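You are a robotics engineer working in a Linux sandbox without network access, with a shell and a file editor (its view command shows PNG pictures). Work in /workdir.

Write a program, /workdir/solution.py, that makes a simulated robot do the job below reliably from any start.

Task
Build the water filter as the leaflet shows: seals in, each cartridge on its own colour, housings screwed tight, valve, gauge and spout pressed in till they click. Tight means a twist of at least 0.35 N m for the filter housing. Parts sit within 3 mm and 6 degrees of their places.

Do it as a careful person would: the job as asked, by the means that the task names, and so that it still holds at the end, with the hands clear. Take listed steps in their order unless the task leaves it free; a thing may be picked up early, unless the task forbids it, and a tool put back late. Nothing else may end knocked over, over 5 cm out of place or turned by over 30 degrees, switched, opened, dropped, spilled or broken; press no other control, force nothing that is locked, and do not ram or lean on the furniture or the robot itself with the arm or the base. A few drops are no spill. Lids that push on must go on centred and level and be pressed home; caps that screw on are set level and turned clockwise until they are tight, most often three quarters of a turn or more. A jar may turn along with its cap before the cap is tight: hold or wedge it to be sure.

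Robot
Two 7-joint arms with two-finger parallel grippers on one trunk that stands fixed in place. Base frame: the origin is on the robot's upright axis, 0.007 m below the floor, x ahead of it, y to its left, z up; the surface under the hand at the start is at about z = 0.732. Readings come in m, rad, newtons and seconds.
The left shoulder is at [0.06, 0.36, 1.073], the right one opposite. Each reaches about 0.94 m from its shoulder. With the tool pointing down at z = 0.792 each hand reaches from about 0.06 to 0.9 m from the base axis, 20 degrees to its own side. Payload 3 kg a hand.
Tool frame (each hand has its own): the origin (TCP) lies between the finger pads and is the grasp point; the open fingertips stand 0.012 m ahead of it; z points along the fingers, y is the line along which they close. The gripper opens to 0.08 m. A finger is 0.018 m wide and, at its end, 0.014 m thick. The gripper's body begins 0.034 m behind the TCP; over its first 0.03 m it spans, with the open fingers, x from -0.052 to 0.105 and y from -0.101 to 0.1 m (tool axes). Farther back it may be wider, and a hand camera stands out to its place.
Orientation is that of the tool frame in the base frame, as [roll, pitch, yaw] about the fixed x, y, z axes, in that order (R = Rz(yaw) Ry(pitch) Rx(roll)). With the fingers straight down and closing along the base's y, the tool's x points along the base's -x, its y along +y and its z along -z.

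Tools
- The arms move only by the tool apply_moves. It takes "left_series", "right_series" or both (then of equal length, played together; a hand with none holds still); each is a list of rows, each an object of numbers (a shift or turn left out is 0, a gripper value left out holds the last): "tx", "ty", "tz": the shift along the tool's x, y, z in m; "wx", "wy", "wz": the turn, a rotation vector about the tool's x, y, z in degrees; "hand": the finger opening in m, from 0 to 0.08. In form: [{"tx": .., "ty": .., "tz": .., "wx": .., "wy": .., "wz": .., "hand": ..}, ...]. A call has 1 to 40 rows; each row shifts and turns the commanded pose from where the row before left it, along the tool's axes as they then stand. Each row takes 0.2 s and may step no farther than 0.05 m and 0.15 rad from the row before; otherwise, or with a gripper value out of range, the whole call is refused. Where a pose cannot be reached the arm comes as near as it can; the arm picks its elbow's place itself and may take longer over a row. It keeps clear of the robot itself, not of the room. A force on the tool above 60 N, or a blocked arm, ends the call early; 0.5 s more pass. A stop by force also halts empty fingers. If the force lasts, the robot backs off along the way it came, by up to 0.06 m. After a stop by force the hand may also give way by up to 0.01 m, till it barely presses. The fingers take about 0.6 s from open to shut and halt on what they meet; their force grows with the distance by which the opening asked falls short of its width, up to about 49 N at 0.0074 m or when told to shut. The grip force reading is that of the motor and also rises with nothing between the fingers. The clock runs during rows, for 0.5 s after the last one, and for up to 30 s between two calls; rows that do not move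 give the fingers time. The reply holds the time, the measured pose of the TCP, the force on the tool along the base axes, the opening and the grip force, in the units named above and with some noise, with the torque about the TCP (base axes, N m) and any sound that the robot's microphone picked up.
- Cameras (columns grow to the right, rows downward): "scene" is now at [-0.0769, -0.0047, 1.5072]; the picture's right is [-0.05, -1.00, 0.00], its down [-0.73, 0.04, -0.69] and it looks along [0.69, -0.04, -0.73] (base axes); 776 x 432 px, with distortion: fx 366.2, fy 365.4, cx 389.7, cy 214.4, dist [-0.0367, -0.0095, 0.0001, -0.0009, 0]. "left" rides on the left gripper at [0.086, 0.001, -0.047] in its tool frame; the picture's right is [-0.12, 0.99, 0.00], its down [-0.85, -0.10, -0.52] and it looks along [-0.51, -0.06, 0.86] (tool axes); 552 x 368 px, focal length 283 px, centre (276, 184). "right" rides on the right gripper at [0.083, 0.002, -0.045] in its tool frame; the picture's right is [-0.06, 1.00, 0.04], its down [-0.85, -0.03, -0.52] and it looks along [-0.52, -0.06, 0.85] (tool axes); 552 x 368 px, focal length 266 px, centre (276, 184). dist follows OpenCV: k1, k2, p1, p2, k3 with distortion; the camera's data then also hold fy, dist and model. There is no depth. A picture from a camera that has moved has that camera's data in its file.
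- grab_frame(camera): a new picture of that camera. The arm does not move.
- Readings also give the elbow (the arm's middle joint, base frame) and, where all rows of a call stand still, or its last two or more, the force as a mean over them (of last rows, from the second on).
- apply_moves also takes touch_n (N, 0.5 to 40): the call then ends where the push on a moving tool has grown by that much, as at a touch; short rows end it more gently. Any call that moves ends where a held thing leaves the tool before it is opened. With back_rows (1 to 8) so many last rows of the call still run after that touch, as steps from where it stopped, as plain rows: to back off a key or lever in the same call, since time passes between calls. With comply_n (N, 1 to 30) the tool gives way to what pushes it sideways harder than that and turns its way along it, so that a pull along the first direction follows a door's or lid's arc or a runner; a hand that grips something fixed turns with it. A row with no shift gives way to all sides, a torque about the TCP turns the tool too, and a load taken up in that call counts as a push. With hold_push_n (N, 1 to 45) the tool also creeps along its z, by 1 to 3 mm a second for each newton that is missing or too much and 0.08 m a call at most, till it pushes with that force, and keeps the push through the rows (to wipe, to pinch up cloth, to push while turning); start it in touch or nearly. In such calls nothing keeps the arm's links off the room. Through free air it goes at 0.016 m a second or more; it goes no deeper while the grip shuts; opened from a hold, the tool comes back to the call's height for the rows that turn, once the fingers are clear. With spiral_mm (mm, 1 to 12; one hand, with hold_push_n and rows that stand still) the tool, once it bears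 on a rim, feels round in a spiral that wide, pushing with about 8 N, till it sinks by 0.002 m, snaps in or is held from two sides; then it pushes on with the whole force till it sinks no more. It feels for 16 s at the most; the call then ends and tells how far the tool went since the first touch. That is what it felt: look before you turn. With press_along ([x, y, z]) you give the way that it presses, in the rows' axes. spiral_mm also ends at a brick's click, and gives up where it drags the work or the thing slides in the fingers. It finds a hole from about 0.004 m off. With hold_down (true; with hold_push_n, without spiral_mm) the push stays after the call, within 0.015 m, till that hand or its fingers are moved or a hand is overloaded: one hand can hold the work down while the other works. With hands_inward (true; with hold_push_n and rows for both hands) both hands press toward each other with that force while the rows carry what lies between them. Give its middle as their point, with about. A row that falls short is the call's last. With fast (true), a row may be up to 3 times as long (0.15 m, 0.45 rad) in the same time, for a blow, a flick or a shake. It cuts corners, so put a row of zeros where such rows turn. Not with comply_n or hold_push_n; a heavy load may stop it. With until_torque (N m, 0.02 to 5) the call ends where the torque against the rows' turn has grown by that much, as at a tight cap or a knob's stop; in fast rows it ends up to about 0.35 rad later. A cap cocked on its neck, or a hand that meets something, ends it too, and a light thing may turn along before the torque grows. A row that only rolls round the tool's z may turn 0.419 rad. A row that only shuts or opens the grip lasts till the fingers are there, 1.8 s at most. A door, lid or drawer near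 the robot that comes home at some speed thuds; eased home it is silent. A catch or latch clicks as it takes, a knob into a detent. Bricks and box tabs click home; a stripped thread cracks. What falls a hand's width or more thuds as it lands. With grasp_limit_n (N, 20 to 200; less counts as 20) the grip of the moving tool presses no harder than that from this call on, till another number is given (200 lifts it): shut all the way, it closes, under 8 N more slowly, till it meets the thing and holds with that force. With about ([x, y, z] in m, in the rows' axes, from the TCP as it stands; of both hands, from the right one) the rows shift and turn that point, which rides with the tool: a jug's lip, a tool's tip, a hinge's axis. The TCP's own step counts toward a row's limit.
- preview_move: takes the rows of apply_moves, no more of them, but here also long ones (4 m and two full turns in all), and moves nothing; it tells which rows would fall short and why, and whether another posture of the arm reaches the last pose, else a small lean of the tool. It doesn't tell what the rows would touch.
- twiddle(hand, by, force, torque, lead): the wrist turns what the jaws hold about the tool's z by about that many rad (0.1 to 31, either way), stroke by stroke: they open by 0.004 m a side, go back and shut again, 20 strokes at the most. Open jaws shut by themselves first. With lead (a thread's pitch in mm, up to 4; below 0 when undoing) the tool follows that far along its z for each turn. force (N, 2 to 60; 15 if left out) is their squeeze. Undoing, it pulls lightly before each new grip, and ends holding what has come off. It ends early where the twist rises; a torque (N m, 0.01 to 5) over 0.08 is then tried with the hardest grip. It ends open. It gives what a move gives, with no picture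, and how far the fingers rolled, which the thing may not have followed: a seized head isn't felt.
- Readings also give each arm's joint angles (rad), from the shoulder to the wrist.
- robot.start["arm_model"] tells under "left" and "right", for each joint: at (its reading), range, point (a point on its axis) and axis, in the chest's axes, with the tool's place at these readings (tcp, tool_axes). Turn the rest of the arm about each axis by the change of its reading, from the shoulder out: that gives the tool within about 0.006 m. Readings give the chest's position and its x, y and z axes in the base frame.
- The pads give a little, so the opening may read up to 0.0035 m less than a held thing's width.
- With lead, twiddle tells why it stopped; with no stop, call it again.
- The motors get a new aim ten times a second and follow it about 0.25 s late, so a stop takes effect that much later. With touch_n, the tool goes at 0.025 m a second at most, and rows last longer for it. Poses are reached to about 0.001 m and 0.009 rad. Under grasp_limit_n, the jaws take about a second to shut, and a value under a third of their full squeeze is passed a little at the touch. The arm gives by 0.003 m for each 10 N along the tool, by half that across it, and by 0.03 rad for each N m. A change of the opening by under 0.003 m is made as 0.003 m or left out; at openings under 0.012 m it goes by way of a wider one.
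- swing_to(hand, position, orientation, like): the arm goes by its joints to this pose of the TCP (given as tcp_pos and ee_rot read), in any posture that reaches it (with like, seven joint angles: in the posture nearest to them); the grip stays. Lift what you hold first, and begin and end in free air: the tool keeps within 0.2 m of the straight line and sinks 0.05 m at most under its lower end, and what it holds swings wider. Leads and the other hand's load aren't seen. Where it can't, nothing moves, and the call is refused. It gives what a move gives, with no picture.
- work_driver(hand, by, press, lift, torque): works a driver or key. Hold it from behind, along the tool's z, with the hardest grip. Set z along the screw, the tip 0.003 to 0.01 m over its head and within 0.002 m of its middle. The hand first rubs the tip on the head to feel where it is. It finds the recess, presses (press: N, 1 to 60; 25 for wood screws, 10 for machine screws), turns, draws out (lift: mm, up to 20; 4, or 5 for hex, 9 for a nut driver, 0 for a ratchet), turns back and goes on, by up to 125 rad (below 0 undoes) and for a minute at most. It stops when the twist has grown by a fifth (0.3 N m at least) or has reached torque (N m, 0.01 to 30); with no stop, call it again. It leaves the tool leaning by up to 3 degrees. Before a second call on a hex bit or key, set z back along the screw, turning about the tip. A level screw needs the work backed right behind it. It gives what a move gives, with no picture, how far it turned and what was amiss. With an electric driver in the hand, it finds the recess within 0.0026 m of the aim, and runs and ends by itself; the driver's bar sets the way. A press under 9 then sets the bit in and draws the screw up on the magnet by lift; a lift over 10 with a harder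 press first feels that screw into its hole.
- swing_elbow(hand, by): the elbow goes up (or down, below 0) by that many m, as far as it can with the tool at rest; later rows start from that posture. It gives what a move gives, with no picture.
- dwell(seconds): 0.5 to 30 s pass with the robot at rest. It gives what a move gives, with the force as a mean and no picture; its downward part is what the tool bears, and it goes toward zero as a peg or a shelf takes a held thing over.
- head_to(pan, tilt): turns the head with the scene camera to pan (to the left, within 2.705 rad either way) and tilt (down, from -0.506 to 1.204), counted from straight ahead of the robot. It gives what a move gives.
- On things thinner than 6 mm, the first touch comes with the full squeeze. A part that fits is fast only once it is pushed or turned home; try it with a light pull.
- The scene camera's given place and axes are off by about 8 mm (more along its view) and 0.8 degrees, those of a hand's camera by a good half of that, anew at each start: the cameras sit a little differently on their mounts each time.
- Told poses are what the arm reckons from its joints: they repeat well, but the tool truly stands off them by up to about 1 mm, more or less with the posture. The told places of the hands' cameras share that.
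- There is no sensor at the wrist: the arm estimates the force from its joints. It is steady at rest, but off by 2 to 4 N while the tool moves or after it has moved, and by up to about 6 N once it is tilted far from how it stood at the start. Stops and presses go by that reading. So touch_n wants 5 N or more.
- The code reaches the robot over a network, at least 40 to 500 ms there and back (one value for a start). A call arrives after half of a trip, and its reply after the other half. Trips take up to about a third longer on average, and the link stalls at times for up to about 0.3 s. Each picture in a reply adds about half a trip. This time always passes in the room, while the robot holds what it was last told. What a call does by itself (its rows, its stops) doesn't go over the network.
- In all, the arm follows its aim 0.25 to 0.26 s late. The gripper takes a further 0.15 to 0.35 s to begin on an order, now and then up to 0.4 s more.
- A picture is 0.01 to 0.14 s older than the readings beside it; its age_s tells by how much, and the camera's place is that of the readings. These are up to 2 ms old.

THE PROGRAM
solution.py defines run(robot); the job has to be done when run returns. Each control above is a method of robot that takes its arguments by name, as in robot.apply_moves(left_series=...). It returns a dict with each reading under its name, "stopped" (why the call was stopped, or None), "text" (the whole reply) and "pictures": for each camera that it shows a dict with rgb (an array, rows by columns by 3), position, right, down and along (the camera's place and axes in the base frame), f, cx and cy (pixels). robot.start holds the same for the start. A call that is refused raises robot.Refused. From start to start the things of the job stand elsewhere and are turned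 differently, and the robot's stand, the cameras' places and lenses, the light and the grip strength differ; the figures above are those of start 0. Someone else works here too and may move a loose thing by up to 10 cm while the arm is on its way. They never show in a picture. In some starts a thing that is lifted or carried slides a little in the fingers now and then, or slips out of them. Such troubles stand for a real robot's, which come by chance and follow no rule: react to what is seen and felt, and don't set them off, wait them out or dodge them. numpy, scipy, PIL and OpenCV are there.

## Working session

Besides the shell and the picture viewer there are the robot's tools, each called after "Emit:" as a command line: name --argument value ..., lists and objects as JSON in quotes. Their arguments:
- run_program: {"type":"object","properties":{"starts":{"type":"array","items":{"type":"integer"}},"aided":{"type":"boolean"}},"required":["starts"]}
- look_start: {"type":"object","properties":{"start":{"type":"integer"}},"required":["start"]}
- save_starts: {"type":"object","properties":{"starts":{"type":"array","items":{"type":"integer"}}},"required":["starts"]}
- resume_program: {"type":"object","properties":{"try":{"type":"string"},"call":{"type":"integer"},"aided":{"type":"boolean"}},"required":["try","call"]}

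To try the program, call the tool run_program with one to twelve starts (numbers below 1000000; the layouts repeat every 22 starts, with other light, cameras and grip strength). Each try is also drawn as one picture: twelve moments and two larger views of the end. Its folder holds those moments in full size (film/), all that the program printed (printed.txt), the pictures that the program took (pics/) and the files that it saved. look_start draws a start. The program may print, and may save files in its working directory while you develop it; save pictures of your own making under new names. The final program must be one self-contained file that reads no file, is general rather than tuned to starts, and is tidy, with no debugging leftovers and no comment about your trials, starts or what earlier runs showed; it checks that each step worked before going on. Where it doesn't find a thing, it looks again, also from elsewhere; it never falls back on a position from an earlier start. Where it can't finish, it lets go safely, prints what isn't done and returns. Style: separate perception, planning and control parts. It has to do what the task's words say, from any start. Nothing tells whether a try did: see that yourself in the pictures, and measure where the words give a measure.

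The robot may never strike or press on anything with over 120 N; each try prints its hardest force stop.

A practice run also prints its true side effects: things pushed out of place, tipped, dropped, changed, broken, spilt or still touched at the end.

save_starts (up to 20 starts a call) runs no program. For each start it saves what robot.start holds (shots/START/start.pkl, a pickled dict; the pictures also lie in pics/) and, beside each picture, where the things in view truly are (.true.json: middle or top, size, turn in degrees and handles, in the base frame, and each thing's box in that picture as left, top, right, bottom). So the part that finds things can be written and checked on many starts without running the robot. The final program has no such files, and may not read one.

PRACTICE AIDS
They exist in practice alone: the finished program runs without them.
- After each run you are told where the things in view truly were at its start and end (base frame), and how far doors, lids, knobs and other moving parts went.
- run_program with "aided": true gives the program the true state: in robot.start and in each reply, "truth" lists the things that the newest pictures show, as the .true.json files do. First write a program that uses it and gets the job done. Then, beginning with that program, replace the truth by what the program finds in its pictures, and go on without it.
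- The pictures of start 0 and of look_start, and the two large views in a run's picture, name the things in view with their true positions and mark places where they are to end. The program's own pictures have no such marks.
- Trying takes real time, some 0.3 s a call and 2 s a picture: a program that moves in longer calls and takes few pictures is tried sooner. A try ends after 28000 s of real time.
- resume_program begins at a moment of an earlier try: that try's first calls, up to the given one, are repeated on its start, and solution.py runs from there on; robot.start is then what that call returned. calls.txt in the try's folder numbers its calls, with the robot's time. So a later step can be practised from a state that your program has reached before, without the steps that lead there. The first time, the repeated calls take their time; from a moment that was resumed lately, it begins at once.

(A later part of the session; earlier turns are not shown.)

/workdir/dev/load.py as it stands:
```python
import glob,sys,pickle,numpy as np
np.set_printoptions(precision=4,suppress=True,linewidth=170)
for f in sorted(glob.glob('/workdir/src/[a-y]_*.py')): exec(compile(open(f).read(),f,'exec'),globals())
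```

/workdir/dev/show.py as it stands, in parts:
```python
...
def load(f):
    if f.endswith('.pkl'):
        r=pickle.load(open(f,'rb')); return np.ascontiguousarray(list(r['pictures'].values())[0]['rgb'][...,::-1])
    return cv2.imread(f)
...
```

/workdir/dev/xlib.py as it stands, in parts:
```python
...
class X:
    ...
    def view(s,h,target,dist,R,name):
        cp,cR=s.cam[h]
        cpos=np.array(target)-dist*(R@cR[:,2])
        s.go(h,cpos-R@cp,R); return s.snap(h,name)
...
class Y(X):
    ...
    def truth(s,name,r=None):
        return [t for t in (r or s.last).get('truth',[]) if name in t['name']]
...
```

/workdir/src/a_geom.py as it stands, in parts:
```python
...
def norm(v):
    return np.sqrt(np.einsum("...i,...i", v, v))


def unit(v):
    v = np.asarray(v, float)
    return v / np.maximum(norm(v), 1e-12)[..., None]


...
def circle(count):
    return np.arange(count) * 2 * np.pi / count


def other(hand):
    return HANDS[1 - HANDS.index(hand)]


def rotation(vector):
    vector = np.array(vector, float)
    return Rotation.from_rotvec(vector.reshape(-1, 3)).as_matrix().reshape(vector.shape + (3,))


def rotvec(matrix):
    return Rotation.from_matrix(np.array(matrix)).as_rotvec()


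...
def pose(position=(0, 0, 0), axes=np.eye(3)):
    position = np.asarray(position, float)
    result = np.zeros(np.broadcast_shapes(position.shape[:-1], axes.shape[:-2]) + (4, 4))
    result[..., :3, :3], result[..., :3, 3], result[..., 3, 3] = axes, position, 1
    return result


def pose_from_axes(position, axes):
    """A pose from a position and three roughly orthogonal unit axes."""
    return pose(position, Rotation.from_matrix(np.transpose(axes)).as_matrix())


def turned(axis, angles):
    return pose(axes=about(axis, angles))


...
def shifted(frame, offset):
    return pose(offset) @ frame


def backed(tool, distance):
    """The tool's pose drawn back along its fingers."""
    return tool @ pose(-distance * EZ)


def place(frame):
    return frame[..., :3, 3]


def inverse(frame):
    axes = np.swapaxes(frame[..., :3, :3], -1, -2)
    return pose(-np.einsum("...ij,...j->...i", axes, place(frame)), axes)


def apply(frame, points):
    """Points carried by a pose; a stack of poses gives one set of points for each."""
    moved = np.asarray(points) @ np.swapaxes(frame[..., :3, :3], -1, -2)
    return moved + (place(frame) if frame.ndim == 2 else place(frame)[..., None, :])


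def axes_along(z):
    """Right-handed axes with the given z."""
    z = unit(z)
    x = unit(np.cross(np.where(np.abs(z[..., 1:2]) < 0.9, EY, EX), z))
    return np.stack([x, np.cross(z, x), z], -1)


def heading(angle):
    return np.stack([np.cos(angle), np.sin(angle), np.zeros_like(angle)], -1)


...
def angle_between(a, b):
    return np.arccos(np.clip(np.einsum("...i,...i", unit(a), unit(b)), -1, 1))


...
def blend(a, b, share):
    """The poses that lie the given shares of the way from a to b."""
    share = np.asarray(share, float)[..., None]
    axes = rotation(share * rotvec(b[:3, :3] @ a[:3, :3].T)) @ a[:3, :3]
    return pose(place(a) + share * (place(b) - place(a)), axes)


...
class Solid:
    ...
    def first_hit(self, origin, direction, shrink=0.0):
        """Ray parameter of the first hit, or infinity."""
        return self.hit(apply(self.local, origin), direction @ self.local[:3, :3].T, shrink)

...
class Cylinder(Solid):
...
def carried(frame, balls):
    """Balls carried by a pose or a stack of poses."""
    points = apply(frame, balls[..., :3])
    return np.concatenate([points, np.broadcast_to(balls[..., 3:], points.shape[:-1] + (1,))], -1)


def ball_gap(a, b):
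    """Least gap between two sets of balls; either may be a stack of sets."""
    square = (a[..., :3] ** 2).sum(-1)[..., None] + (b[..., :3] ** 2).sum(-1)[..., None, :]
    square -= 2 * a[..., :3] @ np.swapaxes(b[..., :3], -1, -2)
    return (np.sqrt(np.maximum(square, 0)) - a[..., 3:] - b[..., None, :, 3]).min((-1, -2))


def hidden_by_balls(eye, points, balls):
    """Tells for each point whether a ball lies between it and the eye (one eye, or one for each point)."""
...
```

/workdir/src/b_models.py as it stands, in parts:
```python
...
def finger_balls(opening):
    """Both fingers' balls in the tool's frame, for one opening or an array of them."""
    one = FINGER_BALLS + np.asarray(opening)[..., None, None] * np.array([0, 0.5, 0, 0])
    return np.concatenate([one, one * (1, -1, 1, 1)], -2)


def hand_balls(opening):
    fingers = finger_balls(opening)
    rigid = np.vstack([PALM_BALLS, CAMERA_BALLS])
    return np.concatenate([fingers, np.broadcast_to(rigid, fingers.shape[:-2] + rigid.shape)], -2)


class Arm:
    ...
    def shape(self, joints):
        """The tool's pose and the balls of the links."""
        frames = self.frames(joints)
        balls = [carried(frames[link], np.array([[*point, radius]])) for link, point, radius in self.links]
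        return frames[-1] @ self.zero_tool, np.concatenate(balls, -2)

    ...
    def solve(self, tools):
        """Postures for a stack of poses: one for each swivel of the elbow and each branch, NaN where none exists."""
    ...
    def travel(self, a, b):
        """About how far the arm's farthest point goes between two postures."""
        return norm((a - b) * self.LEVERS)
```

```bash
cd /workdir && cat > src/c_things.py <<'E'


# ======================================================================================
# Models: the things
# ======================================================================================

DOWN = np.diag([-1.0, 1.0, -1.0, 1.0])


def post(z0, z1, radius, colour, x=0, y=0, bore=0, rims=(-1, 1)):
    """An upright cylinder, given in millimetres."""
    return Cylinder(mm(x, y, z0), mm(x, y, z1), radius * MM, colour, bore * MM, rims)


def lying(tilt, height, roll=0.0):
    """The pose of a thing that lies with its axis tipped towards +x and its origin at the given height."""
    return pose(height * EZ) @ turned(EY, tilt) @ turned(EZ, roll)


@dataclass
class Grasp:
    frame: np.ndarray
    width: float
    opening: float
    cost: float = 0.0


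def grasps_at(point, width, turns, tilts, backs=(0,), cost=0.0, play=9):
    """Grasps whose fingers close level round a point; in millimetres and degrees.

    At no turn they close along y. A tilt leans the hand away from the thing's z axis, and a back draws it off the point.
    """
    return [Grasp(backed(pose(mm(*point)) @ turned(EZ, turn * DEG) @ turned(EY, tilt * DEG) @ DOWN, back * MM),
                  width * MM, min((width + 2 * play) * MM, MAX_OPENING), cost + 0.1 * abs(tilt * DEG) + 0.04 * abs(back))
            for turn, tilt, back in itertools.product(turns, tilts, backs)]


def both_ways(*values):
    return sorted({sign * value for value in values for sign in (-1, 1)})


def wall_grasps():
    """Pinches on a seal's wall, with the lowest corner of the fingers level with its underside."""
    result = []
    for side, tilt in itertools.product((-1, 1), np.array(both_ways(0, 12, 24, 36)) * DEG):
        corner = 7 * np.tanh(tilt / (15 * DEG))
        height = 0.4 + (9 - abs(corner)) * abs(np.sin(tilt))
        frame = pose(mm(0, side * 25.5, height)) @ turned(EY, tilt) @ DOWN @ pose(mm(corner, 0, -12))
        result.append(Grasp(frame, 6 * MM, 16 * MM, 4 * tilt ** 2))
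    return result


@dataclass(eq=False)
class Kind:
    """What a thing looks like, how it may rest on the table and how it may be held. Its origin is at its foot."""
    name: str
    solids: list
    rests: list
    holds: list = field(default_factory=list)
    round: bool = False

    @cached_property
    def balls(self):
        return np.vstack([solid.balls() for solid in self.solids])

    @cached_property
    def middle(self):
        return (self.balls[:, :3].min(0) + self.balls[:, :3].max(0)) / 2

    @cached_property
    def reach(self):
        return (norm(self.balls[:, :3] - self.middle) + 1.5 * self.balls[:, 3]).max()

    def distance(self, points):
        return np.min([solid.distance(points) for solid in self.solids], axis=0)

    def room(self, balls):
        return (self.distance(balls[..., :3]) - balls[..., 3]).min(-1)

    @cached_property
    def grasps(self):
        """The holds at which nothing but the pads touches the thing."""
        return [grasp for grasp in self.holds
                if self.room(carried(grasp.frame, finger_balls(grasp.width + 2 * MM))) > 0
                and self.room(carried(grasp.frame, np.vstack([PALM_BALLS, CAMERA_BALLS]))) > 3 * MM]

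    def spins(self, frame, count=24):
        """All poses that mean the same for this kind."""
        return frame @ turned(EZ, circle(count if self.round else 1))


SOCKETS = {"white": mm(-86, 22, 0), "black": mm(0, 22, 0), "orange": mm(86, 22, 0)}
PORTS = {"valve": mm(-115, -44, 0), "gauge": mm(-43, -44, 0), "spout": mm(115, -44, 0)}
SOCKET_FLOOR, COLLAR_TOP, PORT_TOP, PORT_FLOOR = mm(28, 41, 44, 27)
THREAD_START, THREAD_END, THREAD_PITCH = mm(38, 32, 3)
REST_TOP, SEAL_HEIGHT, HOUSING_HEIGHT = mm(14, 4, 128)


def base_solids():
    solids = [Box(mm(-135, -64, 3), mm(135, 64, 25), "white")]
    for colour, (x, y, _) in SOCKETS.items():
        solids += [post(25, 41, 36, "white", x / MM, y / MM, bore=29.3, rims=(1,)), post(25, 47, 6, colour, x / MM, y / MM)]
    return solids + [post(25, 43, 10.5, colour, x / MM, y / MM, bore=5)
                     for colour, (x, y, _) in zip(("blue", "black", "metal"), PORTS.values())]


def spout_solids():
    bend = [mm(30 - 30 * np.cos(angle), 0, 121.5 + 30 * np.sin(angle)) for angle in np.linspace(0, np.pi, 9)]
    line = [mm(0, 0, 48), *bend, mm(60, 0, 113)]
    return ([post(0, 18, 4.75, "metal"), post(18, 48, 9, "metal")]
            + [Cylinder(a, b, 4.5 * MM, "metal", rims=()) for a, b in zip(line, line[1:])])


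def cartridge_kind(colour):
    tilts = both_ways(0, 15, 30, 45, 60, 90)
    return Kind(f"{colour} cartridge", [post(0, 100, 19.5, colour, bore=7)], [np.eye(4), lying(np.pi / 2, 19.5 * MM)],
                grasps_at((0, 0, 86), 39, (0,), tilts, play=12) + grasps_at((0, 0, 60), 39, (0,), tilts, cost=0.3, play=12)
                + grasps_at((0, 0, 35), 39, (0,), tilts, cost=0.5, play=12), round=True)


ALL_ROUND = range(0, 360, 15)
STEM_GRASPS = grasps_at((0, 0, 7), 9.5, range(0, 360, 30), both_ways(90, 135) + [180], backs=(3,), cost=0.3, play=7)
HOUSING_TILTS = both_ways(0, 15, 30, 45, 60, 75, 90)

BASE = Kind("base", base_solids(), [np.eye(4)],
            grasps_at((0, 22, 44), 72, [turn + flip for turn in both_ways(0, 15, 30, 45) for flip in (0, 180)],
                      both_ways(0, 12, 24, 36)))
SEAL = Kind("seal", [post(0, 4, 28.5, "red", bore=22.5)], [pose(REST_TOP * EZ), np.eye(4)], wall_grasps(), round=True)
CARTRIDGES = {colour: cartridge_kind(colour) for colour in SOCKETS}
HOUSING = Kind("housing", [post(108, 128, 29, "blue"), post(12, 15, 28.7, "blue", bore=27.5), post(0, 108, 28.5, "clear", rims=(-1,))],
               [lying(np.pi / 2, 28.7 * MM), np.eye(4), lying(np.pi, HOUSING_HEIGHT)],
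               grasps_at((0, 0, 119), 58, (0,), HOUSING_TILTS, play=11)
               + [grasp for height in (97, 75, 50) for grasp in
                  grasps_at((0, 0, height), 57.4, (0,), HOUSING_TILTS, backs=(2,), cost=0.2, play=11)], round=True)
VALVE = Kind("valve", [post(0, 18, 4.75, "white"), post(18, 45, 9, "white"), Box(mm(-16, -3.5, 46), mm(7, 3.5, 53), "blue"),
                       Cylinder(mm(-24, 0, 35), mm(-7, 0, 35), 5.5 * MM, "white", rims=(-1,))],
             [lying(np.pi / 2, 9 * MM, side * np.pi / 2) for side in (-1, 1)] + [lying(np.pi / 2, 9 * MM)],
             grasps_at((0, 0, 33), 18, (0, 180), both_ways(0, 20, 35, 50, 65, 90), backs=(3, 8))
             + grasps_at((-7.5, 0, 35), 33, (90, 270), both_ways(0, 20, 35, 50, 65, 90), backs=(2, 5, 8), cost=0.1, play=7)
             + STEM_GRASPS + grasps_at((0, 0, 7), 9.5, (90, 270), both_ways(90), backs=(5,), cost=0.3, play=7))
GAUGE = Kind("gauge", [post(25, 43, 17, "black"), post(43, 43.5, 15.3, "white", rims=(1,)), post(0, 18, 4.75, "brass"),
                       post(18, 25, 7.6, "brass")],
             [lying(66 * DEG, 4.3 * MM), lying(np.pi / 2, 17 * MM), lying(np.pi, 43.5 * MM)],
             grasps_at((0, 0, 35), 34, ALL_ROUND, both_ways(0, 20, 35, 50, 70, 90), backs=(3,)) + STEM_GRASPS)
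SPOUT = Kind("spout", spout_solids(), [lying(np.pi / 2, 8 * MM, side * np.pi / 2) for side in (-1, 1)],
             grasps_at((0, 0, 127), 9, (0, 180), both_ways(0, 15, 30, 45))
             + grasps_at((0, 0, 110), 9, (0, 180), (-90, -75, -60, 60, 75, 90), cost=0.2)
             + grasps_at((0, 0, 34), 18, range(0, 360, 30), both_ways(75, 90, 110), backs=(5,), cost=0.2))
BLOCK = Kind("block", [Box(mm(-22, -100, 4), mm(22, 100, 22), "wood"), Box(mm(-30, -100, 0), mm(30, 100, 4), "wood")], [np.eye(4)])
REST = Kind("rest", [Box(mm(-125, -12.5, 0), mm(125, 12.5, 14), "wood")], [np.eye(4)])


@dataclass(eq=False)
class Thing:
    kind: Kind
    pose: np.ndarray

    @property
    def middle(self):
        return apply(self.pose, self.kind.middle)
E
cat > dev/t_k.py <<'E'
from load import *
import time
for k in (BASE,SEAL,CARTRIDGES['white'],HOUSING,VALVE,GAUGE,SPOUT):
    t=time.time(); print(k.name,len(k.holds),len(k.grasps),len(k.balls),k.reach.round(3),round(time.time()-t,2))
    d={}
    for g in k.grasps:
        z=g.frame[:3,2]; d.setdefault(round(g.width*1e3,1),set()).add(int(round(np.degrees(angle_between(z,-EZ)))))
    print('   ',{w:sorted(v) for w,v in d.items()})
E
cd dev && python t_k.py
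```

```text
base 98 78 183 0.152 0.02
    {72.0: [0, 12, 24, 36]}
seal 14 8 8 0.03 0.0
    {6.0: [24, 36]}
white cartridge 33 15 5 0.068 0.0
    {39.0: [0, 15, 30, 45, 60, 90]}
housing 52 20 28 0.093 0.0
    {58.0: [0, 15, 30, 45, 60, 75, 90], 57.4: [0, 90]}
valve 174 150 12 0.032 0.02
    {18.0: [0, 20, 35, 50, 65, 90], 33.0: [0, 20, 35, 50, 65, 90], 9.5: [90, 180]}
gauge 324 300 43 0.03 0.03
    {34.0: [0, 20, 35, 50, 70, 90], 9.5: [90, 180]}
spout 98 82 46 0.087 0.02
    {9.0: [0, 15, 30, 45, 60, 75, 90], 18.0: [75, 90, 110]}
```

```bash
cd /workdir && python - <<'E'
p='src/c_things.py'; s=open(p).read()
s=s.replace("finger_balls(grasp.width + 2 * MM))) > 0","finger_balls(grasp.width + 3 * MM))) > -1.2 * MM")
s=s.replace("HOUSING_TILTS, backs=(2,), cost=0.2","both_ways(75, 90), backs=(2, 7), cost=0.2")
open(p,'w').write(s)
E
cat > src/m_planning.py <<'E'


# ======================================================================================
# Planning
# ======================================================================================

FAR = 0.05
FINGERS = 2 * len(FINGER_BALLS)
APPROACH = 0.06
LIFT = 0.07


class Failure(Exception):
    """A step could not be planned or did not work."""


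@dataclass
class Limb:
    """One arm as it stands: its joints, its tool's pose, its opening and what it holds."""
    arm: Arm
    joints: np.ndarray
    tool: np.ndarray
    opening: float
    load: Thing = None
    grasp: Grasp = None

    def carried_balls(self, opening=None):
        """Balls of the hand and its load, in the tool's frame."""
        balls = hand_balls(self.opening if opening is None else opening)
        return balls if self.load is None else np.vstack([balls, carried(inverse(self.grasp.frame), self.load.kind.balls)])

    def balls(self, joints=None):
        tool, links = self.arm.shape(self.joints if joints is None else joints)
        return np.concatenate([carried(tool, self.carried_balls()), links], -2)


@dataclass
class Stop:
    """A short straight path of the tool, with a posture for each of its poses."""
    hand: str
    tools: np.ndarray
    joints: np.ndarray
    cost: float


def crowding(room, least, ample):
    """The cost of having little room; infinite below the least."""
    return np.where(room < least, np.inf, 2.5 * np.clip((ample - room) / (ample - least), 0, 1) ** 2)


class Planner:
    """Finds postures and ways for the arms among the things of a world."""

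    def __init__(self, world, limbs):
        self.world, self.limbs, self.random = world, limbs, np.random.default_rng(0)

    def rooms(self, balls, skip=()):
        """The free room round each ball, as far as it matters."""
        flat = balls.reshape(-1, 4)
        room = np.minimum(self.world.ground_distance(flat[:, :3]) - flat[:, 3] + 1.5 * MM, FAR)
        loads = [limb.load for limb in self.limbs.values()]
        for thing in self.world.things:
            if thing not in skip and thing not in loads:
                near = np.nonzero(norm(flat[:, :3] - thing.middle) - flat[:, 3] < thing.kind.reach + FAR)[0]
                if len(near):
                    distance = thing.kind.distance(apply(inverse(thing.pose), flat[near, :3]))
                    room[near] = np.minimum(room[near], distance - flat[near, 3])
        return room.reshape(balls.shape[:-1])

    def hand_cost(self, tools, openings, skip=(), touched=()):
        """How tight it is for the hand along paths of poses (paths by poses); the fingers may meet what is touched."""
        balls = hand_balls(np.broadcast_to(openings, tools.shape[:-2]))
        balls = np.concatenate([apply(tools, balls[..., :3]), balls[..., 3:]], -1)
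        fingers = self.rooms(balls[..., :FINGERS, :], (*skip, *touched)).min((-1, -2))
        palm = self.rooms(balls[..., FINGERS:, :], skip).min((-1, -2))
        return 0.6 * crowding(fingers, 2.2 * MM, 7 * MM) + crowding(palm, 4 * MM, 18 * MM)

    def arm_room(self, hand, joints):
        """The room that the links have from the things, and the hand from the robot's own body."""
        tool, links = self.limbs[hand].arm.shape(joints)
        front = carried(tool, np.vstack([CAMERA_BALLS, PALM_BALLS[:22:3]]))
        own = np.minimum(ball_gap(front, links[..., :-3, :]), ball_gap(np.concatenate([front, links[..., 6:, :]], -2), TRUNK_BALLS))
        return np.minimum(self.rooms(links).min(-1), own + 0.01)

    def stops(self, hand, paths, costs, avoid=None, haste=0.1):
        """The best postures along each path of poses (paths by poses), and the costs with theirs added."""
        limb = self.limbs[hand]
        joints = np.full(paths.shape[:2] + (7,), np.nan)
        costs, live = np.array(costs, float), np.nonzero(np.isfinite(costs))[0]
        if not len(live):
            return joints, costs
        options = limb.arm.solve(paths[live].reshape(-1, 4, 4)).reshape(len(live), paths.shape[1], -1, 7)
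        strain = limb.arm.strain(options).max(1) + haste * np.nan_to_num(limb.arm.travel(options[:, 0], limb.joints))
        strain[~(np.abs(np.diff(options, axis=1)).max((1, 3), initial=0) < 0.9)] = np.inf
        extra = np.full(len(live), np.inf)
        for _ in range(3):
            best = strain.argmin(1)
            rows = np.nonzero(strain[np.arange(len(live)), best] < extra)[0]
            if not len(rows):
                break
            chosen = options[rows, :, best[rows]]
            room = self.arm_room(hand, chosen).min(-1)
            if avoid is not None:
                room = np.minimum(room, ball_gap(limb.balls(chosen), avoid).min(-1) - 0.01)
            total = strain[rows, best[rows]] + crowding(room, 0.004, 0.04)
            better = total < extra[rows]
            extra[rows[better]], joints[live[rows[better]]] = total[better], chosen[better]
            strain[rows] = np.where(limb.arm.travel(options[rows, 0], chosen[:, None, 0]) < 0.15, np.inf, strain[rows])
        costs[live] += extra
        return joints, costs

    def best_stop(self, hand, paths, costs, **options):
        joints, costs = self.stops(hand, paths, costs, **options)
        best = costs.argmin()
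        return Stop(hand, paths[best], joints[best], costs[best]) if np.isfinite(costs[best]) else None

    # ---- ways between postures

    def posture_room(self, hand, joints):
        limb = self.limbs[hand]
        balls = limb.balls(joints)
        room = np.minimum(self.rooms(balls).min(-1), self.arm_room(hand, joints) + 0.015)
        return np.minimum(room, ball_gap(balls, self.limbs[other(hand)].balls()) - 0.01)

    def route(self, hand, goal):
        """Postures that lead to the goal, joined by straight lines in the joints' space; None if there is no way."""
        arm, start = self.limbs[hand].arm, self.limbs[hand].joints
        ends = np.array([start, goal])
        end_rooms = self.posture_room(hand, ends)

        def free(joints):
            allowed = end_rooms - 0.003 + 0.1 * arm.travel(joints[:, None], ends)
            return self.posture_room(hand, joints) >= np.minimum(allowed.min(1), 0.03)

        def clear(a, b):
            shares = np.linspace(0, 1, int(arm.travel(a, b) / 0.012) + 3)[1:-1, None]
            return all(free(a + part * (b - a)).all() for part in (shares[2::5], shares) if len(part))

        if clear(start, goal):
            return [goal]
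        for count in (30, 120):
            nodes = self.via_postures(arm, start, goal, count)
            nodes = np.vstack([ends, nodes[free(nodes)]])
            way = lazy_path(arm.travel(nodes[:, None], nodes) + 0.15, lambda i, j: clear(nodes[i], nodes[j]))
            if way:
                return list(nodes[way[1:]])
        return None

    def via_postures(self, arm, start, goal, count):
        """Postures worth passing through: raised ones near the straight way, and scattered ones."""
        line = start + np.linspace(0, 1, 5)[:, None] * (goal - start)
        raised = np.vstack([line - lift * np.eye(7)[1] for lift in (0.12, 0.3, 0.55)])
        tools = arm.tool(np.array([start, goal]))
        away = [np.array([shifted(tool, height * EZ) for height in (0.05, 0.12, 0.22)] + [backed(tool, 0.08)]) for tool in tools]
        options = [arm.solve(poses) for poses in away]
        near = [option[np.nan_to_num(arm.travel(option, end), nan=9).argmin()] for group, end in zip(options, (start, goal))
                for option in group]
        loose = raised[self.random.integers(len(raised), size=count)]
        loose = loose + self.random.normal(size=(count, 7)) * (0.3, 0.2, 0.25, 0.3, 0.5, 0.4, 0.6)
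        nodes = np.vstack([raised, near, loose])
        return nodes[np.isfinite(arm.strain(nodes))]

    def rest_posture(self, hand):
        """The arm drawn aside, out of the other's way and out of the head camera's view."""
        side = 1 if hand == "left" else -1
        tools = np.array([[pose((x, side * 0.5, self.world.table + 0.44)) @ turned(EZ, yaw) @ DOWN]
                          for x in (0.3, 0.36) for yaw in (-1.2, 0, 1.2)])
        return self.best_stop(hand, tools, np.repeat([0.0, 0.3], 3), haste=0.5).joints[0]

    # ---- places to look from

    def viewpoint(self, hand, points, mount, distance=0.22, unlike=(), elevation=55 * DEG):
        """A posture from which the hand's camera sees the points, from another side than the given directions."""
        limb, target = self.limbs[hand], np.mean(points, axis=0)
        sides = np.array([np.cos(up) * heading(azimuth) + np.sin(up) * EZ
                          for up in np.array([8, 22, 38, 54, 70]) * DEG for azimuth in circle(16)] + [EZ])
        ranges = distance * np.array([1, 1.25, 1.6, 2.1])
        sides, ranges = np.tile(sides, (len(ranges), 1)), np.repeat(ranges, len(sides))
        eyes = target + ranges[:, None] * sides
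        busy = self.limbs[other(hand)].balls()
        seen = np.mean([self.world.visible(np.tile(point, (len(eyes), 1)), eyes, busy, slack=0.02) for point in points], axis=0)
        costs = 2.5 * np.log(ranges / distance) + 1.2 * (np.arcsin(sides[:, 2]) - elevation) ** 2 + 6 * (1 - seen)
        for side in unlike:
            costs += 2.5 * (sides @ unit(side)) ** 4
        rolls = turned(EZ, circle(8))
        for batch in np.array_split(np.argsort(costs), 5):
            tools = (pose(eyes[batch], axes_along(-sides[batch]))[:, None] @ rolls @ inverse(mount)).reshape(-1, 1, 4, 4)
            balls = carried(tools[:, 0], limb.carried_balls())
            room = np.minimum(self.rooms(balls).min(-1), ball_gap(balls, busy) - 0.02)
            total = np.repeat(costs[batch], len(rolls)) + crowding(room, 0.018, 0.045)
            stop = self.best_stop(hand, tools, total, avoid=busy, haste=0.8)
            if stop:
                return stop
        return None


def lazy_path(lengths, clear):
    """The shortest path from node 0 to node 1, asking as few edges as needed whether they are clear."""
    queue, done = [(lengths[0, 1], 0.0, [0])], set()
    for _ in range(400):
        while queue and queue[0][2][-1] in done:
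            heapq.heappop(queue)
        if not queue:
            break
        _, length, way = heapq.heappop(queue)
        if len(way) > 1 and not clear(*way[-2:]):
            continue
        if way[-1] == 1:
            return way
        done.add(way[-1])
        for node in set(range(len(lengths))) - done:
            total = length + lengths[way[-1], node]
            heapq.heappush(queue, (total + lengths[node, 1] * (node != 1), total, way + [node]))
    return None
E
cat > src/f_world.py <<'E'


class World:
    """What is known of the table and the things on it."""

    def __init__(self, table):
        self.table, self.things, self.clutter = table, [], None

    def ground_distance(self, points):
        """Distance from the table and from the low things on it that have no model."""
        height = points[..., 2] - self.table
        return height if self.clutter is None else np.minimum(height, self.clutter.distance(points, height))

    def visible(self, points, eye, balls, slack=0.0003):
        """Tells for each point whether nothing known hides it from the eye; slack is the depth to which it may lie in a body."""
        seen = ~hidden_by_balls(eye, points, balls)
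        start = points + slack * unit(eye - points)
        for thing in self.things:
            near = seen & hidden_by_balls(eye, start, np.array([[*thing.middle, thing.kind.reach]]))
            if near.any():
                local = inverse(thing.pose)
                origin, ray = apply(local, start[near]), (eye - start)[near] @ local[:3, :3].T
                hits = [solid.first_hit(origin, ray, 0.0003) for solid in thing.kind.solids if solid.colour != "clear"]
                seen[near] = np.min(hits, axis=0) > 1
        return seen
E
cat > src/t_rig.py <<'E'


# ======================================================================================
# Control
# ======================================================================================

ROW_SHIFT, ROW_TURN, ROW_ROLL, CALL_ROWS = 0.045, 0.14, 0.41, 40


def plain(values):
    return [float(value) for value in values]


def row(shift=(0, 0, 0), turn=(0, 0, 0)):
    return dict(zip(("tx", "ty", "tz", "wx", "wy", "wz"), plain([*shift, *np.degrees(turn)])))


def rows_between(start, end, step=ROW_SHIFT):
    distance, angle = gap(start, end)
    poses = blend(start, end, np.linspace(0, 1, int(max(distance / step, angle / ROW_TURN)) + 2))
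    return [row(place(move), rotvec(move[:3, :3])) for move in inverse(poses[:-1]) @ poses[1:]]


class Rig:
    """The robot's controls in terms of poses; keeps the limbs up to date with every reply."""

    def __init__(self, robot):
        self.robot = robot
        self.limbs = {hand: Limb(Arm(robot.start, hand), None, None, 0.0) for hand in HANDS}
        self.note(robot.start)
        self.aims = {hand: limb.tool for hand, limb in self.limbs.items()}

    def note(self, reply):
        self.reply = reply
        for hand, limb in self.limbs.items():
            limb.joints, limb.opening = np.array(reply[f"{hand}_joint angles"]), reply[f"{hand}_width"]
            limb.tool = pose(reply[f"{hand}_tcp_pos"], Rotation.from_euler("xyz", reply[f"{hand}_ee_rot"]).as_matrix())
            if limb.load:
                limb.load.pose = limb.tool @ inverse(limb.grasp.frame)

    def force(self, hand):
        return np.array(self.reply[f"{hand}_contact_force"])

    def torque(self, hand):
        return np.array(self.reply[f"{hand}_ft_torque"])

    def heard(self, *words):
        sounds = [line for line in self.reply["text"].lower().splitlines() if "heard" in line]
        return any(word in line for word in words for line in sounds)

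    def call(self, name, **arguments):
        try:
            self.note(getattr(self.robot, name)(**arguments))
        except self.robot.Refused as refusal:
            raise Failure(f"{name} was refused: {refusal}") from None
        return self.reply["stopped"]

    def swing(self, hand, joints, tool=None):
        """Goes to a posture by the joints, in pieces short enough for the tool to keep to the planned way."""
        limb = self.limbs[hand]
        way = place(limb.arm.tool(limb.joints + np.linspace(0, 1, 9)[:, None] * (joints - limb.joints)))
        chord = unit(way[-1] - way[0])
        if norm(np.cross(way - way[0], chord)).max() > 0.12 or way[:, 2].min() < min(way[0, 2], way[-1, 2]) - 0.03:
            self.swing(hand, (limb.joints + joints) / 2)
            return self.swing(hand, joints, tool)
        tool = limb.arm.tool(joints) if tool is None else tool
        stopped = self.call("swing_to", hand=hand, position=plain(place(tool)), like=plain(joints),
                            orientation=plain(Rotation.from_matrix(tool[:3, :3]).as_euler("xyz")))
        self.aims[hand] = limb.tool if stopped else tool
        if stopped:
            raise Failure(f"the {hand} arm was stopped on its way: {stopped}")

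    def play(self, hand, rows, **options):
        """Runs rows and tells why they were stopped, if they were."""
        for first in range(0, len(rows), CALL_ROWS):
            if self.call("apply_moves", **{f"{hand}_series": rows[first:first + CALL_ROWS]}, **options):
                break
        return self.reply["stopped"]

    def line(self, hand, goal, step=ROW_SHIFT, **options):
        """Moves the tool straight to a pose and tells why it was stopped, if it was."""
        stopped = self.play(hand, rows_between(self.aims[hand], goal, step), **options)
        self.aims[hand] = self.limbs[hand].tool if stopped or "hold_push_n" in options else goal
        return stopped

    def grip(self, hand, opening, **options):
        self.play(hand, [{"hand": float(np.clip(opening, 0, MAX_OPENING))}], **options)
        return self.limbs[hand].opening

    def picture(self, camera):
        return self.robot.grab_frame(camera=camera)["pictures"][camera]
E
cat > dev/t_route.py <<'E'
from load import *
import time
class R: 
    start=pickle.load(open('/workdir/shots/7/start.pkl','rb'))
rig=Rig(R); w=World(.729); P=Planner(w,rig.limbs)
for h in HANDS:
    t=time.time(); q=P.rest_posture(h); print(q,time.time()-t); t=time.time(); print(P.route(h,q),time.time()-t)
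    c=R.start['pictures'][h]; mount=inverse(rig.limbs[h].tool)@pose_from_axes(c['position'],[c['right'],c['down'],c['along']])
    t=time.time(); s=P.viewpoint(h,[[.7,-.17,.76]],mount); print(s.joints,s.cost,place(s.tools[0]@mount),time.time()-t)
E
cd dev && python t_route.py
```

```text
[-0.0401 -0.9796 -0.3261  2.5717 -0.2694  1.5259  0.9859] 0.0018689632415771484
[array([-0.0401, -0.9796, -0.3261,  2.5717, -0.2694,  1.5259,  0.9859])] 0.022231340408325195
[[0.4836 0.7813 0.2489 1.546  0.1146 0.445  1.1035]] 0.5286520271701934 [ 0.5707 -0.17    0.938 ] 0.10709381103515625
[-0.253  -0.9355 -0.1878  2.5792 -0.1514  1.4904 -0.353 ] 0.0017135143280029297
[array([-0.253 , -0.9355, -0.1878,  2.5792, -0.1514,  1.4904, -0.353 ])] 0.0055027008056640625
[[ 0.1304  0.4029  0.1262  2.1163 -0.4546  0.443  -0.9835]] 0.5365491195874125 [ 0.6505 -0.2895  0.938 ] 0.06769347190856934
```

```bash
cd /workdir && python - <<'E'
p='src/m_planning.py'; s=open(p).read()
s=s.replace('''    def viewpoint(self, hand, points, mount, distance=0.22, unlike=(), elevation=55 * DEG):
        """A posture from which the hand's camera sees the points, from another side than the given directions."""''',
'''    def viewpoint(self, hand, points, mount, distance=0.22, elevation=55 * DEG, unlike=(), unrolled=()):
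        """A posture from which the hand's camera sees the points.

        The view is unlike the given directions, and the picture's right is unlike the unrolled ones.
        """''')
s=s.replace('''            total = np.repeat(costs[batch], len(rolls)) + crowding(room, 0.018, 0.045)
''','''            total = np.repeat(costs[batch], len(rolls)) + crowding(room, 0.018, 0.045)
            for right in unrolled:
                total += 2.5 * np.maximum(tools[:, 0, :3, 1] @ right, 0) ** 2
''')
open(p,'w').write(s)
E
cat > dev/build.py <<'E'
"""build.py [extra files]: concatenates src into solution.py, with dev extras at the end"""
import glob,sys
s=''.join(open(f).read() for f in sorted(glob.glob('/workdir/src/[a-z]_*.py')))
for f in sys.argv[1:]: s+='\n\n'+open(f).read()
open('/workdir/solution.py','w').write(s); compile(s,'solution.py','exec'); print(len(s.splitlines()),'lines')
E
cat > dev/x_survey.py <<'E'
import pickle,time
def run(robot):
    t0=time.time()
    rig=Rig(robot); w=World(1.02); P=Planner(w,rig.limbs); out=[]; mounts={}; truth={}
    for h in HANDS:
        c=robot.start['pictures'][h]; mounts[h]=inverse(rig.limbs[h].tool)@pose_from_axes(c['position'],[c['right'],c['down'],c['along']])
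        T=rig.aims[h]
        if T[2,3]<1.09: rig.line(h,shifted(T,(1.09-T[2,3])*EZ))
    def go(h,q):
        for v in P.route(h,q): rig.swing(h,v)
    def snap(c):
        r=robot.grab_frame(camera=c); out.append((c,r['pictures'][c],{h:(l.joints,l.tool,l.opening) for h,l in rig.limbs.items()}))
        for t in r.get('truth',[]): truth[(t['name'],tuple(np.round(t['centre'],2)))]=t
    park={}
    for h in HANDS:
        w.table=.73; park[h]=P.rest_posture(h); w.table=1.02; go(h,park[h])
    snap('scene')
    for h,s in (('left',1),('right',-1)):
        for x,y in ((.45,.36),(.8,.36),(.8,.1),(.45,.1)):
            st=P.viewpoint(h,[[x,s*y-.04,.73]],mounts[h],.43,85*DEG); go(h,st.joints[0]); snap(h)
        go(h,park[h])
    start={k:v for k,v in robot.start.items() if k!='pictures'}
    pickle.dump(dict(start=start,views=out,truth=list(truth.values()),mounts=mounts),open('survey.pkl','wb'))
    print('real',round(time.time()-t0),'sim',rig.reply['t'])
E
python dev/build.py dev/x_survey.py
```

```text
936 lines
```

Emit:
run_program --starts '[7,0]' --aided true

```text
start 7: the program crashed; ended at 2 s after 2 calls; force stops 0; side effects: none; picture: runs/015_start7/film.png
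truly, at the start (base frame, m): filter base middle [0.706, -0.168, 0.754], turned 78.0 degrees; red seal middle [0.571, -0.271, 0.745], turned -2.0 degrees; white sediment cartridge middle [0.459, -0.43, 0.779], turned 79.0 degrees; red seal middle [0.572, -0.187, 0.745], turned -172.0 degrees; black carbon cartridge middle [0.811, -0.203, 0.779], turned 144.0 degrees; red seal middle [0.569, -0.102, 0.745], turned -11.0 degrees; orange mineral cartridge middle [0.578, -0.355, 0.779], turned -11.0 degrees; filter housing middle [0.851, -0.067, 0.757], turned 9.0 degrees; filter housing middle [0.634, 0.303, 0.757], turned 99.0 degrees; filter housing middle [0.385, 0.172, 0.757], turned -78.0 degrees; inlet valve middle [0.739, 0.105, 0.737], turned -90.0 degrees; pressure gauge middle [0.824, 0.087, 0.742], turned -59.0 degrees; swan neck spout middle [0.499, 0.154, 0.812], turned 108.0 degrees; fittings block middle [0.575, 0.146, 0.74], turned 108.0 degrees; leaflet middle [0.396, -0.145, 0.862], turned 93.0 degrees; seal rest middle [0.569, -0.19, 0.736], turned 91.0 degrees
truly, at the end (base frame, m): filter base middle [0.706, -0.168, 0.754], turned 78.0 degrees; red seal middle [0.571, -0.271, 0.745], turned -2.0 degrees; white sediment cartridge middle [0.459, -0.43, 0.779], turned 79.0 degrees; red seal middle [0.572, -0.187, 0.745], turned -172.0 degrees; black carbon cartridge middle [0.811, -0.203, 0.779], turned 144.0 degrees; red seal middle [0.569, -0.102, 0.745], turned -11.0 degrees; orange mineral cartridge middle [0.578, -0.355, 0.779], turned -11.0 degrees; filter housing middle [0.851, -0.067, 0.757], turned 9.0 degrees; filter housing middle [0.634, 0.303, 0.757], turned 99.0 degrees; filter housing middle [0.385, 0.172, 0.757], turned -78.0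 degrees; inlet valve middle [0.739, 0.105, 0.737], turned -90.0 degrees; pressure gauge middle [0.824, 0.087, 0.742], turned -59.0 degrees; swan neck spout middle [0.499, 0.154, 0.812], turned 108.0 degrees; leaflet middle [0.396, -0.145, 0.862], turned 93.0 degrees; fittings block middle [0.575, 0.146, 0.74], turned 108.0 degrees; seal rest middle [0.569, -0.19, 0.736], turned 91.0 degrees
Traceback (most recent call last):
  File "solution.py", line 928, in run
    w.table=.73; park[h]=P.rest_posture(h); w.table=1.02; go(h,park[h])
                                                          ~~^^^^^^^^^^^
  File "solution.py", line 922, in go
    for v in P.route(h,q): rig.swing(h,v)
             ~~~~~~~^^^^^
TypeError: 'NoneType' object is not iterable

start 0: the program crashed; ended at 3 s after 2 calls; force stops 0; side effects: none; picture: runs/015_start0/film.png
truly, at the start (base frame, m): filter base middle [0.551, 0.109, 0.757], turned 156.0 degrees; red seal middle [0.815, 0.125, 0.748], turned 16.0 degrees; white sediment cartridge middle [0.809, 0.287, 0.782], turned -25.0 degrees; red seal middle [0.828, 0.041, 0.748], turned -172.0 degrees; black carbon cartridge middle [0.565, 0.253, 0.782], turned -127.0 degrees; red seal middle [0.839, -0.046, 0.748], turned 169.0 degrees; orange mineral cartridge middle [0.701, 0.247, 0.782], turned 111.0 degrees; filter housing middle [0.576, -0.221, 0.761], turned -19.0 degrees; filter housing middle [0.695, -0.127, 0.761], turned 43.0 degrees; filter housing middle [0.781, -0.416, 0.761], turned 54.0 degrees; inlet valve middle [0.682, -0.309, 0.74], turned -130.0 degrees; pressure gauge middle [0.496, -0.075, 0.745], turned 140.0 degrees; swan neck spout middle [0.788, -0.295, 0.815], turned -107.0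 degrees; fittings block middle [0.729, -0.245, 0.743], turned -107.0 degrees; cardamom cup middle [0.647, 0.375, 0.749], turned 15.0 degrees
truly, at the end (base frame, m): filter base middle [0.551, 0.109, 0.757], turned 156.0 degrees; red seal middle [0.815, 0.125, 0.748], turned 16.0 degrees; white sediment cartridge middle [0.809, 0.287, 0.782], turned -25.0 degrees; red seal middle [0.828, 0.041, 0.748], turned -172.0 degrees; black carbon cartridge middle [0.565, 0.253, 0.782], turned -127.0 degrees; red seal middle [0.839, -0.046, 0.748], turned 169.0 degrees; orange mineral cartridge middle [0.701, 0.247, 0.782], turned 111.0 degrees; filter housing middle [0.576, -0.221, 0.761], turned -19.0 degrees; filter housing middle [0.695, -0.127, 0.761], turned 43.0 degrees; filter housing middle [0.781, -0.416, 0.761], turned 54.0 degrees; inlet valve middle [0.682, -0.309, 0.74], turned -130.0 degrees; pressure gauge middle [0.496, -0.075, 0.745], turned 140.0 degrees; swan neck spout middle [0.788, -0.295, 0.815], turned -107.0 degrees; fittings block middle [0.729, -0.245, 0.743], turned -107.0 degrees; cardamom cup middle [0.647, 0.375, 0.749], turned 15.0 degrees
Traceback (most recent call last):
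  File "solution.py", line 928, in run
    w.table=.73; park[h]=P.rest_posture(h); w.table=1.02; go(h,park[h])
                                                          ~~^^^^^^^^^^^
  File "solution.py", line 922, in go
    for v in P.route(h,q): rig.swing(h,v)
             ~~~~~~~^^^^^
TypeError: 'NoneType' object is not iterable
```

```bash
ls /workdir/runs
```

```text
002_start1
004_start0
005_start0
006_start11
007_start18
008_start18
009_start18
010_start18
011_start18
012_start18
013_start18
015_start0
015_start7
```

```bash
cd /workdir && cat > dev/fake.py <<'E'
"""kinematic stand-in for the robot"""
from load import *
class Fake:
    class Refused(Exception): pass
    def __init__(s,n):
        s.start=pickle.load(open(f'/workdir/shots/{n}/start.pkl','rb')); s.arms={h:Arm(s.start,h) for h in HANDS}
        s.q={h:np.array(s.start[h+'_joint angles']) for h in HANDS}; s.w={h:.08 for h in HANDS}; s.n=0
    def reply(s):
        r=dict(s.start); s.n+=1
        for h in HANDS:
            T=s.arms[h].tool(s.q[h]); r[h+'_tcp_pos']=place(T); r[h+'_ee_rot']=Rotation.from_matrix(T[:3,:3]).as_euler('xyz'); r[h+'_joint angles']=s.q[h]; r[h+'_width']=s.w[h]
        return r
    def swing_to(s,hand,position,orientation,like): s.q[hand]=np.array(like); return s.reply()
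    def apply_moves(s,**kw):
        for h in HANDS:
            for r in kw.get(h+'_series',[]):
                a=s.arms[h]; T=a.tool(s.q[h])@pose([r.get(k,0) for k in('tx','ty','tz')],rotation(np.radians([r.get(k,0) for k in('wx','wy','wz')])))
                Q=a.solve(T[None])[0]; s.q[h]=Q[np.nanargmin(norm(Q-s.q[h]))]; s.w[h]=r.get('hand',s.w[h])
        return s.reply()
    def grab_frame(s,camera): return {'pictures':s.start['pictures']}
E
cd dev && cat > t_s.py <<'E'
from fake import *
r=Fake(0); rig=Rig(r); w=World(1.02); P=Planner(w,rig.limbs)
for h in HANDS:
    T=rig.aims[h]; rig.line(h,shifted(T,(1.09-T[2,3])*EZ))
for h in HANDS:
    w.table=.73; q=P.rest_posture(h); w.table=1.02
    Q=blendq=rig.limbs[h].joints+np.linspace(0,1,6)[:,None]*(q-rig.limbs[h].joints)
    print(P.posture_room(h,Q),P.arm_room(h,Q)); print(P.rooms(rig.limbs[h].balls())[-20:])
E
python t_s.py
```

```text
[-0.0305 -0.0305 -0.0305 -0.0305 -0.0305 -0.0305] [-0.0305 -0.0305 -0.0305 -0.0305 -0.0305 -0.0305]
[ 0.05    0.05   -0.0305  0.05    0.05    0.05    0.05    0.05    0.05    0.05    0.05    0.05    0.05    0.05    0.05    0.05    0.05    0.05    0.05    0.05  ]
[-0.0305 -0.0305 -0.0305 -0.0305 -0.0305 -0.0305] [-0.0305 -0.0305 -0.0305 -0.0305 -0.0305 -0.0305]
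[ 0.05    0.05   -0.0305  0.05    0.05    0.05    0.05    0.05    0.05    0.05    0.05    0.05    0.05    0.05    0.05    0.05    0.05    0.05    0.05    0.05  ]
```

```bash
cd /workdir && python - <<'E'
p='src/c_things.py'; s=open(p).read()
s=s.replace('''

@dataclass(eq=False)
class Thing:''','''UNSEEN = Kind("space not yet seen", [Box((0.22, -0.9, 0), (1.4, 0.9, 0.29), "clear")], [np.eye(4)])


@dataclass(eq=False)
class Thing:''')
open(p,'w').write(s)
p='src/f_world.py'; s=open(p).read()
s=s.replace('''                seen[near] = np.min(hits, axis=0) > 1''','''                seen[near] = np.all(np.array(hits) > 1, axis=0)''')
open(p,'w').write(s)
p='dev/x_survey.py'; s=open(p).read()
s=s.replace("w=World(1.02);","w=World(.732); w.things.append(Thing(UNSEEN,pose(.732*EZ)));").replace("w.table=.73; park[h]=P.rest_posture(h); w.table=1.02;","park[h]=P.rest_posture(h);")
s=s.replace("go(h,st.joints[0]); snap(h)","go(h,st.joints[0]); snap(h); V and print(h,place(st.tools[0]@mounts[h]),st.joints[0],st.cost)").replace("import pickle,time","import pickle,time\nV=False")
open(p,'w').write(s)
E
cd dev && cat > t_s.py <<'E'
from fake import *
exec(open('x_survey.py').read())
for n in range(22):
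    V=n==0; run(Fake(n))
E
python t_s.py; cd ..; python dev/build.py dev/x_survey.py
```

```text
left [0.45 0.32 1.16] [ 0.2048 -0.4943 -0.4215  2.5536  0.3685  1.1615  1.3606] 0.7034525145606776
left [0.8  0.32 1.16] [ 0.0587  0.2236  0.0138  1.9622 -0.1032  0.4196 -2.8675] 0.941834720763955
left [0.8  0.06 1.16] [ 0.2416  0.444   0.2422  1.6143 -0.5427  0.6629 -2.2266] 0.5779056517918164
left [0.45 0.06 1.16] [0.2683 0.2368 0.2412 1.7268 0.2034 1.6589 0.6054] 0.6683699904738443
right [ 0.45 -0.4   1.16] [ 0.3259 -0.4096 -0.0647  2.4922 -0.5596  1.3073 -1.1291] 0.6276459897739322
right [ 0.8  -0.4   1.16] [ 0.2249  0.3202 -0.1873  1.746  -0.524   0.8016 -2.0285] 0.7533682287571548
right [ 0.8  -0.14  1.16] [ 0.1242  0.3311  0.213   1.7817 -0.5019  0.5741 -2.518 ] 0.36160828850193727
right [ 0.45 -0.14  1.16] [-0.0093  0.147   0.4088  1.8488  0.1875  1.6484  0.3323] 0.5859655796967574
real 1 sim 0.0
real 1 sim 0.0
real 1 sim 0.0
real 1 sim 0.0
real 1 sim 0.0
real 1 sim 0.0
real 1 sim 0.0
real 1 sim 0.0
real 1 sim 0.0
real 1 sim 0.0
real 0 sim 0.0
real 1 sim 0.0
real 1 sim 0.0
real 1 sim 0.0
real 1 sim 0.0
real 1 sim 0.0
real 1 sim 0.0
real 1 sim 0.0
real 1 sim 0.0
real 1 sim 0.0
real 1 sim 0.0
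real 1 sim 0.0
938 lines
```

Emit:
run_program --starts '[7,19]' --aided true

```text
start 7: the program ran to its end; ended at 41 s after 24 calls; force stops 0; side effects: none; picture: runs/016_start7/film.png
truly, at the start (base frame, m): filter base middle [0.706, -0.168, 0.754], turned 78.0 degrees; red seal middle [0.571, -0.271, 0.745], turned -2.0 degrees; white sediment cartridge middle [0.459, -0.43, 0.779], turned 79.0 degrees; red seal middle [0.572, -0.187, 0.745], turned -172.0 degrees; black carbon cartridge middle [0.811, -0.203, 0.779], turned 144.0 degrees; red seal middle [0.569, -0.102, 0.745], turned -11.0 degrees; orange mineral cartridge middle [0.578, -0.355, 0.779], turned -11.0 degrees; filter housing middle [0.851, -0.067, 0.757], turned 9.0 degrees; filter housing middle [0.634, 0.303, 0.757], turned 99.0 degrees; filter housing middle [0.385, 0.172, 0.757], turned -78.0 degrees; inlet valve middle [0.739, 0.105, 0.737], turned -90.0 degrees; pressure gauge middle [0.824, 0.087, 0.742], turned -59.0 degrees; swan neck spout middle [0.499, 0.154, 0.812], turned 108.0 degrees; fittings block middle [0.575, 0.146, 0.74], turned 108.0 degrees; leaflet middle [0.396, -0.145, 0.862], turned 93.0 degrees; seal rest middle [0.569, -0.19, 0.736], turned 91.0 degrees
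truly, at the end (base frame, m): filter base middle [0.706, -0.168, 0.754], turned 78.0 degrees; red seal middle [0.571, -0.271, 0.745], turned -2.0 degrees; white sediment cartridge middle [0.459, -0.43, 0.779], turned 79.0 degrees; red seal middle [0.572, -0.187, 0.745], turned -172.0 degrees; black carbon cartridge middle [0.811, -0.203, 0.779], turned 144.0 degrees; red seal middle [0.569, -0.102, 0.745], turned -11.0 degrees; orange mineral cartridge middle [0.578, -0.355, 0.779], turned -11.0 degrees; filter housing middle [0.851, -0.067, 0.757], turned 9.0 degrees; filter housing middle [0.634, 0.303, 0.757], turned 99.0 degrees; filter housing middle [0.385, 0.172, 0.757], turned -78.0 degrees; inlet valve middle [0.739, 0.105, 0.737], turned -90.0 degrees; pressure gauge middle [0.824, 0.087, 0.742], turned -59.0 degrees; swan neck spout middle [0.499, 0.154, 0.812], turned 108.0 degrees; leaflet middle [0.4, -0.718, 0.862], turned 95.0 degrees
real 27 sim 40.7

start 19: the program ran to its end; ended at 42 s after 26 calls; force stops 0; side effects: none; picture: runs/016_start19/film.png
truly, at the start (base frame, m): filter base middle [0.758, -0.08, 0.744], turned 118.0 degrees; red seal middle [0.617, -0.175, 0.735], turned 22.0 degrees; white sediment cartridge middle [0.764, -0.267, 0.769], turned 164.0 degrees; red seal middle [0.602, -0.101, 0.735], turned 7.0 degrees; black carbon cartridge middle [0.878, 0.036, 0.769], turned 151.0 degrees; red seal middle [0.583, -0.01, 0.735], turned -153.0 degrees; orange mineral cartridge middle [0.68, -0.3, 0.769], turned -179.0 degrees; filter housing middle [0.688, 0.13, 0.747], turned 107.0 degrees; filter housing middle [0.927, 0.124, 0.747], turned -92.0 degrees; filter housing middle [0.527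, 0.352, 0.747], turned 106.0 degrees; inlet valve middle [0.861, 0.223, 0.727], turned -118.0 degrees; pressure gauge middle [0.57, 0.107, 0.732], turned 18.0 degrees; swan neck spout middle [0.547, 0.245, 0.802], turned 95.0 degrees; leaflet middle [0.465, -0.153, 0.852], turned 99.0 degrees; fittings block middle [0.62, 0.22, 0.73], turned 95.0 degrees; seal rest middle [0.601, -0.096, 0.726], turned 103.0 degrees
truly, at the end (base frame, m): filter base middle [0.758, -0.08, 0.744], turned 118.0 degrees; red seal middle [0.617, -0.175, 0.735], turned 22.0 degrees; white sediment cartridge middle [0.764, -0.267, 0.769], turned 164.0 degrees; red seal middle [0.602, -0.101, 0.735], turned 7.0 degrees; black carbon cartridge middle [0.878, 0.036, 0.769], turned 151.0 degrees; red seal middle [0.583, -0.01, 0.735], turned -153.0 degrees; orange mineral cartridge middle [0.68, -0.3, 0.769], turned -179.0 degrees; filter housing middle [0.688, 0.13, 0.747], turned 107.0 degrees; filter housing middle [0.927, 0.124, 0.747], turned -92.0 degrees; filter housing middle [0.527, 0.352, 0.747], turned 106.0 degrees; inlet valve middle [0.861, 0.223, 0.727], turned -118.0 degrees; pressure gauge middle [0.57, 0.107, 0.732], turned 18.0 degrees; swan neck spout middle [0.547, 0.245, 0.802], turned 95.0 degrees; kitchen towel middle [0.334, -0.802, 0.855], its own corners [[0.261, -0.908, 0.855], [0.435, -0.877, 0.855], [0.405, -0.702, 0.855], [0.231, -0.733, 0.855]], 100% lying open
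real 27 sim 41.9
```

```bash
cd /workdir; ls runs | tail -3; cat runs/*_start19/calls.txt | tail -30 | tr '\n' ';'; cat > dev/show_survey.py <<'E'
import sys,pickle,cv2,numpy as np
d=pickle.load(open(sys.argv[1],'rb')); ims=[cv2.resize(p['rgb'][...,::-1],(552,368)) for c,p,_ in d['views']]
while len(ims)%3: ims.append(ims[0]*0)
cv2.imwrite(sys.argv[2],np.vstack([np.hstack(ims[i:i+3]) for i in range(0,len(ims),3)]))
E
python dev/show_survey.py $(ls -d runs/*_start7|tail -1)/survey.pkl dev/a.png;python dev/show_survey.py $(ls -d runs/*_start19|tail -1)/survey.pkl dev/b.png
```

```text
015_start7
016_start19
016_start7
1 1.2 s apply_moves;2 2.2 s apply_moves;3 4.3 s swing_to;4 6.6 s swing_to;5 6.7 s grab_frame;6 9.6 s swing_to;7 9.7 s grab_frame;8 14.2 s swing_to;9 14.3 s grab_frame;10 16.4 s swing_to;11 16.6 s grab_frame;12 19.2 s swing_to;13 21.6 s swing_to;14 21.8 s grab_frame;15 24.8 s swing_to;16 27.0 s swing_to;17 27.1 s grab_frame;18 29.5 s swing_to;19 31.7 s swing_to;20 31.9 s grab_frame;21 34.1 s swing_to;22 34.2 s grab_frame;23 36.6 s swing_to;24 38.9 s swing_to;25 39.0 s grab_frame;26 41.9 s swing_to;
```

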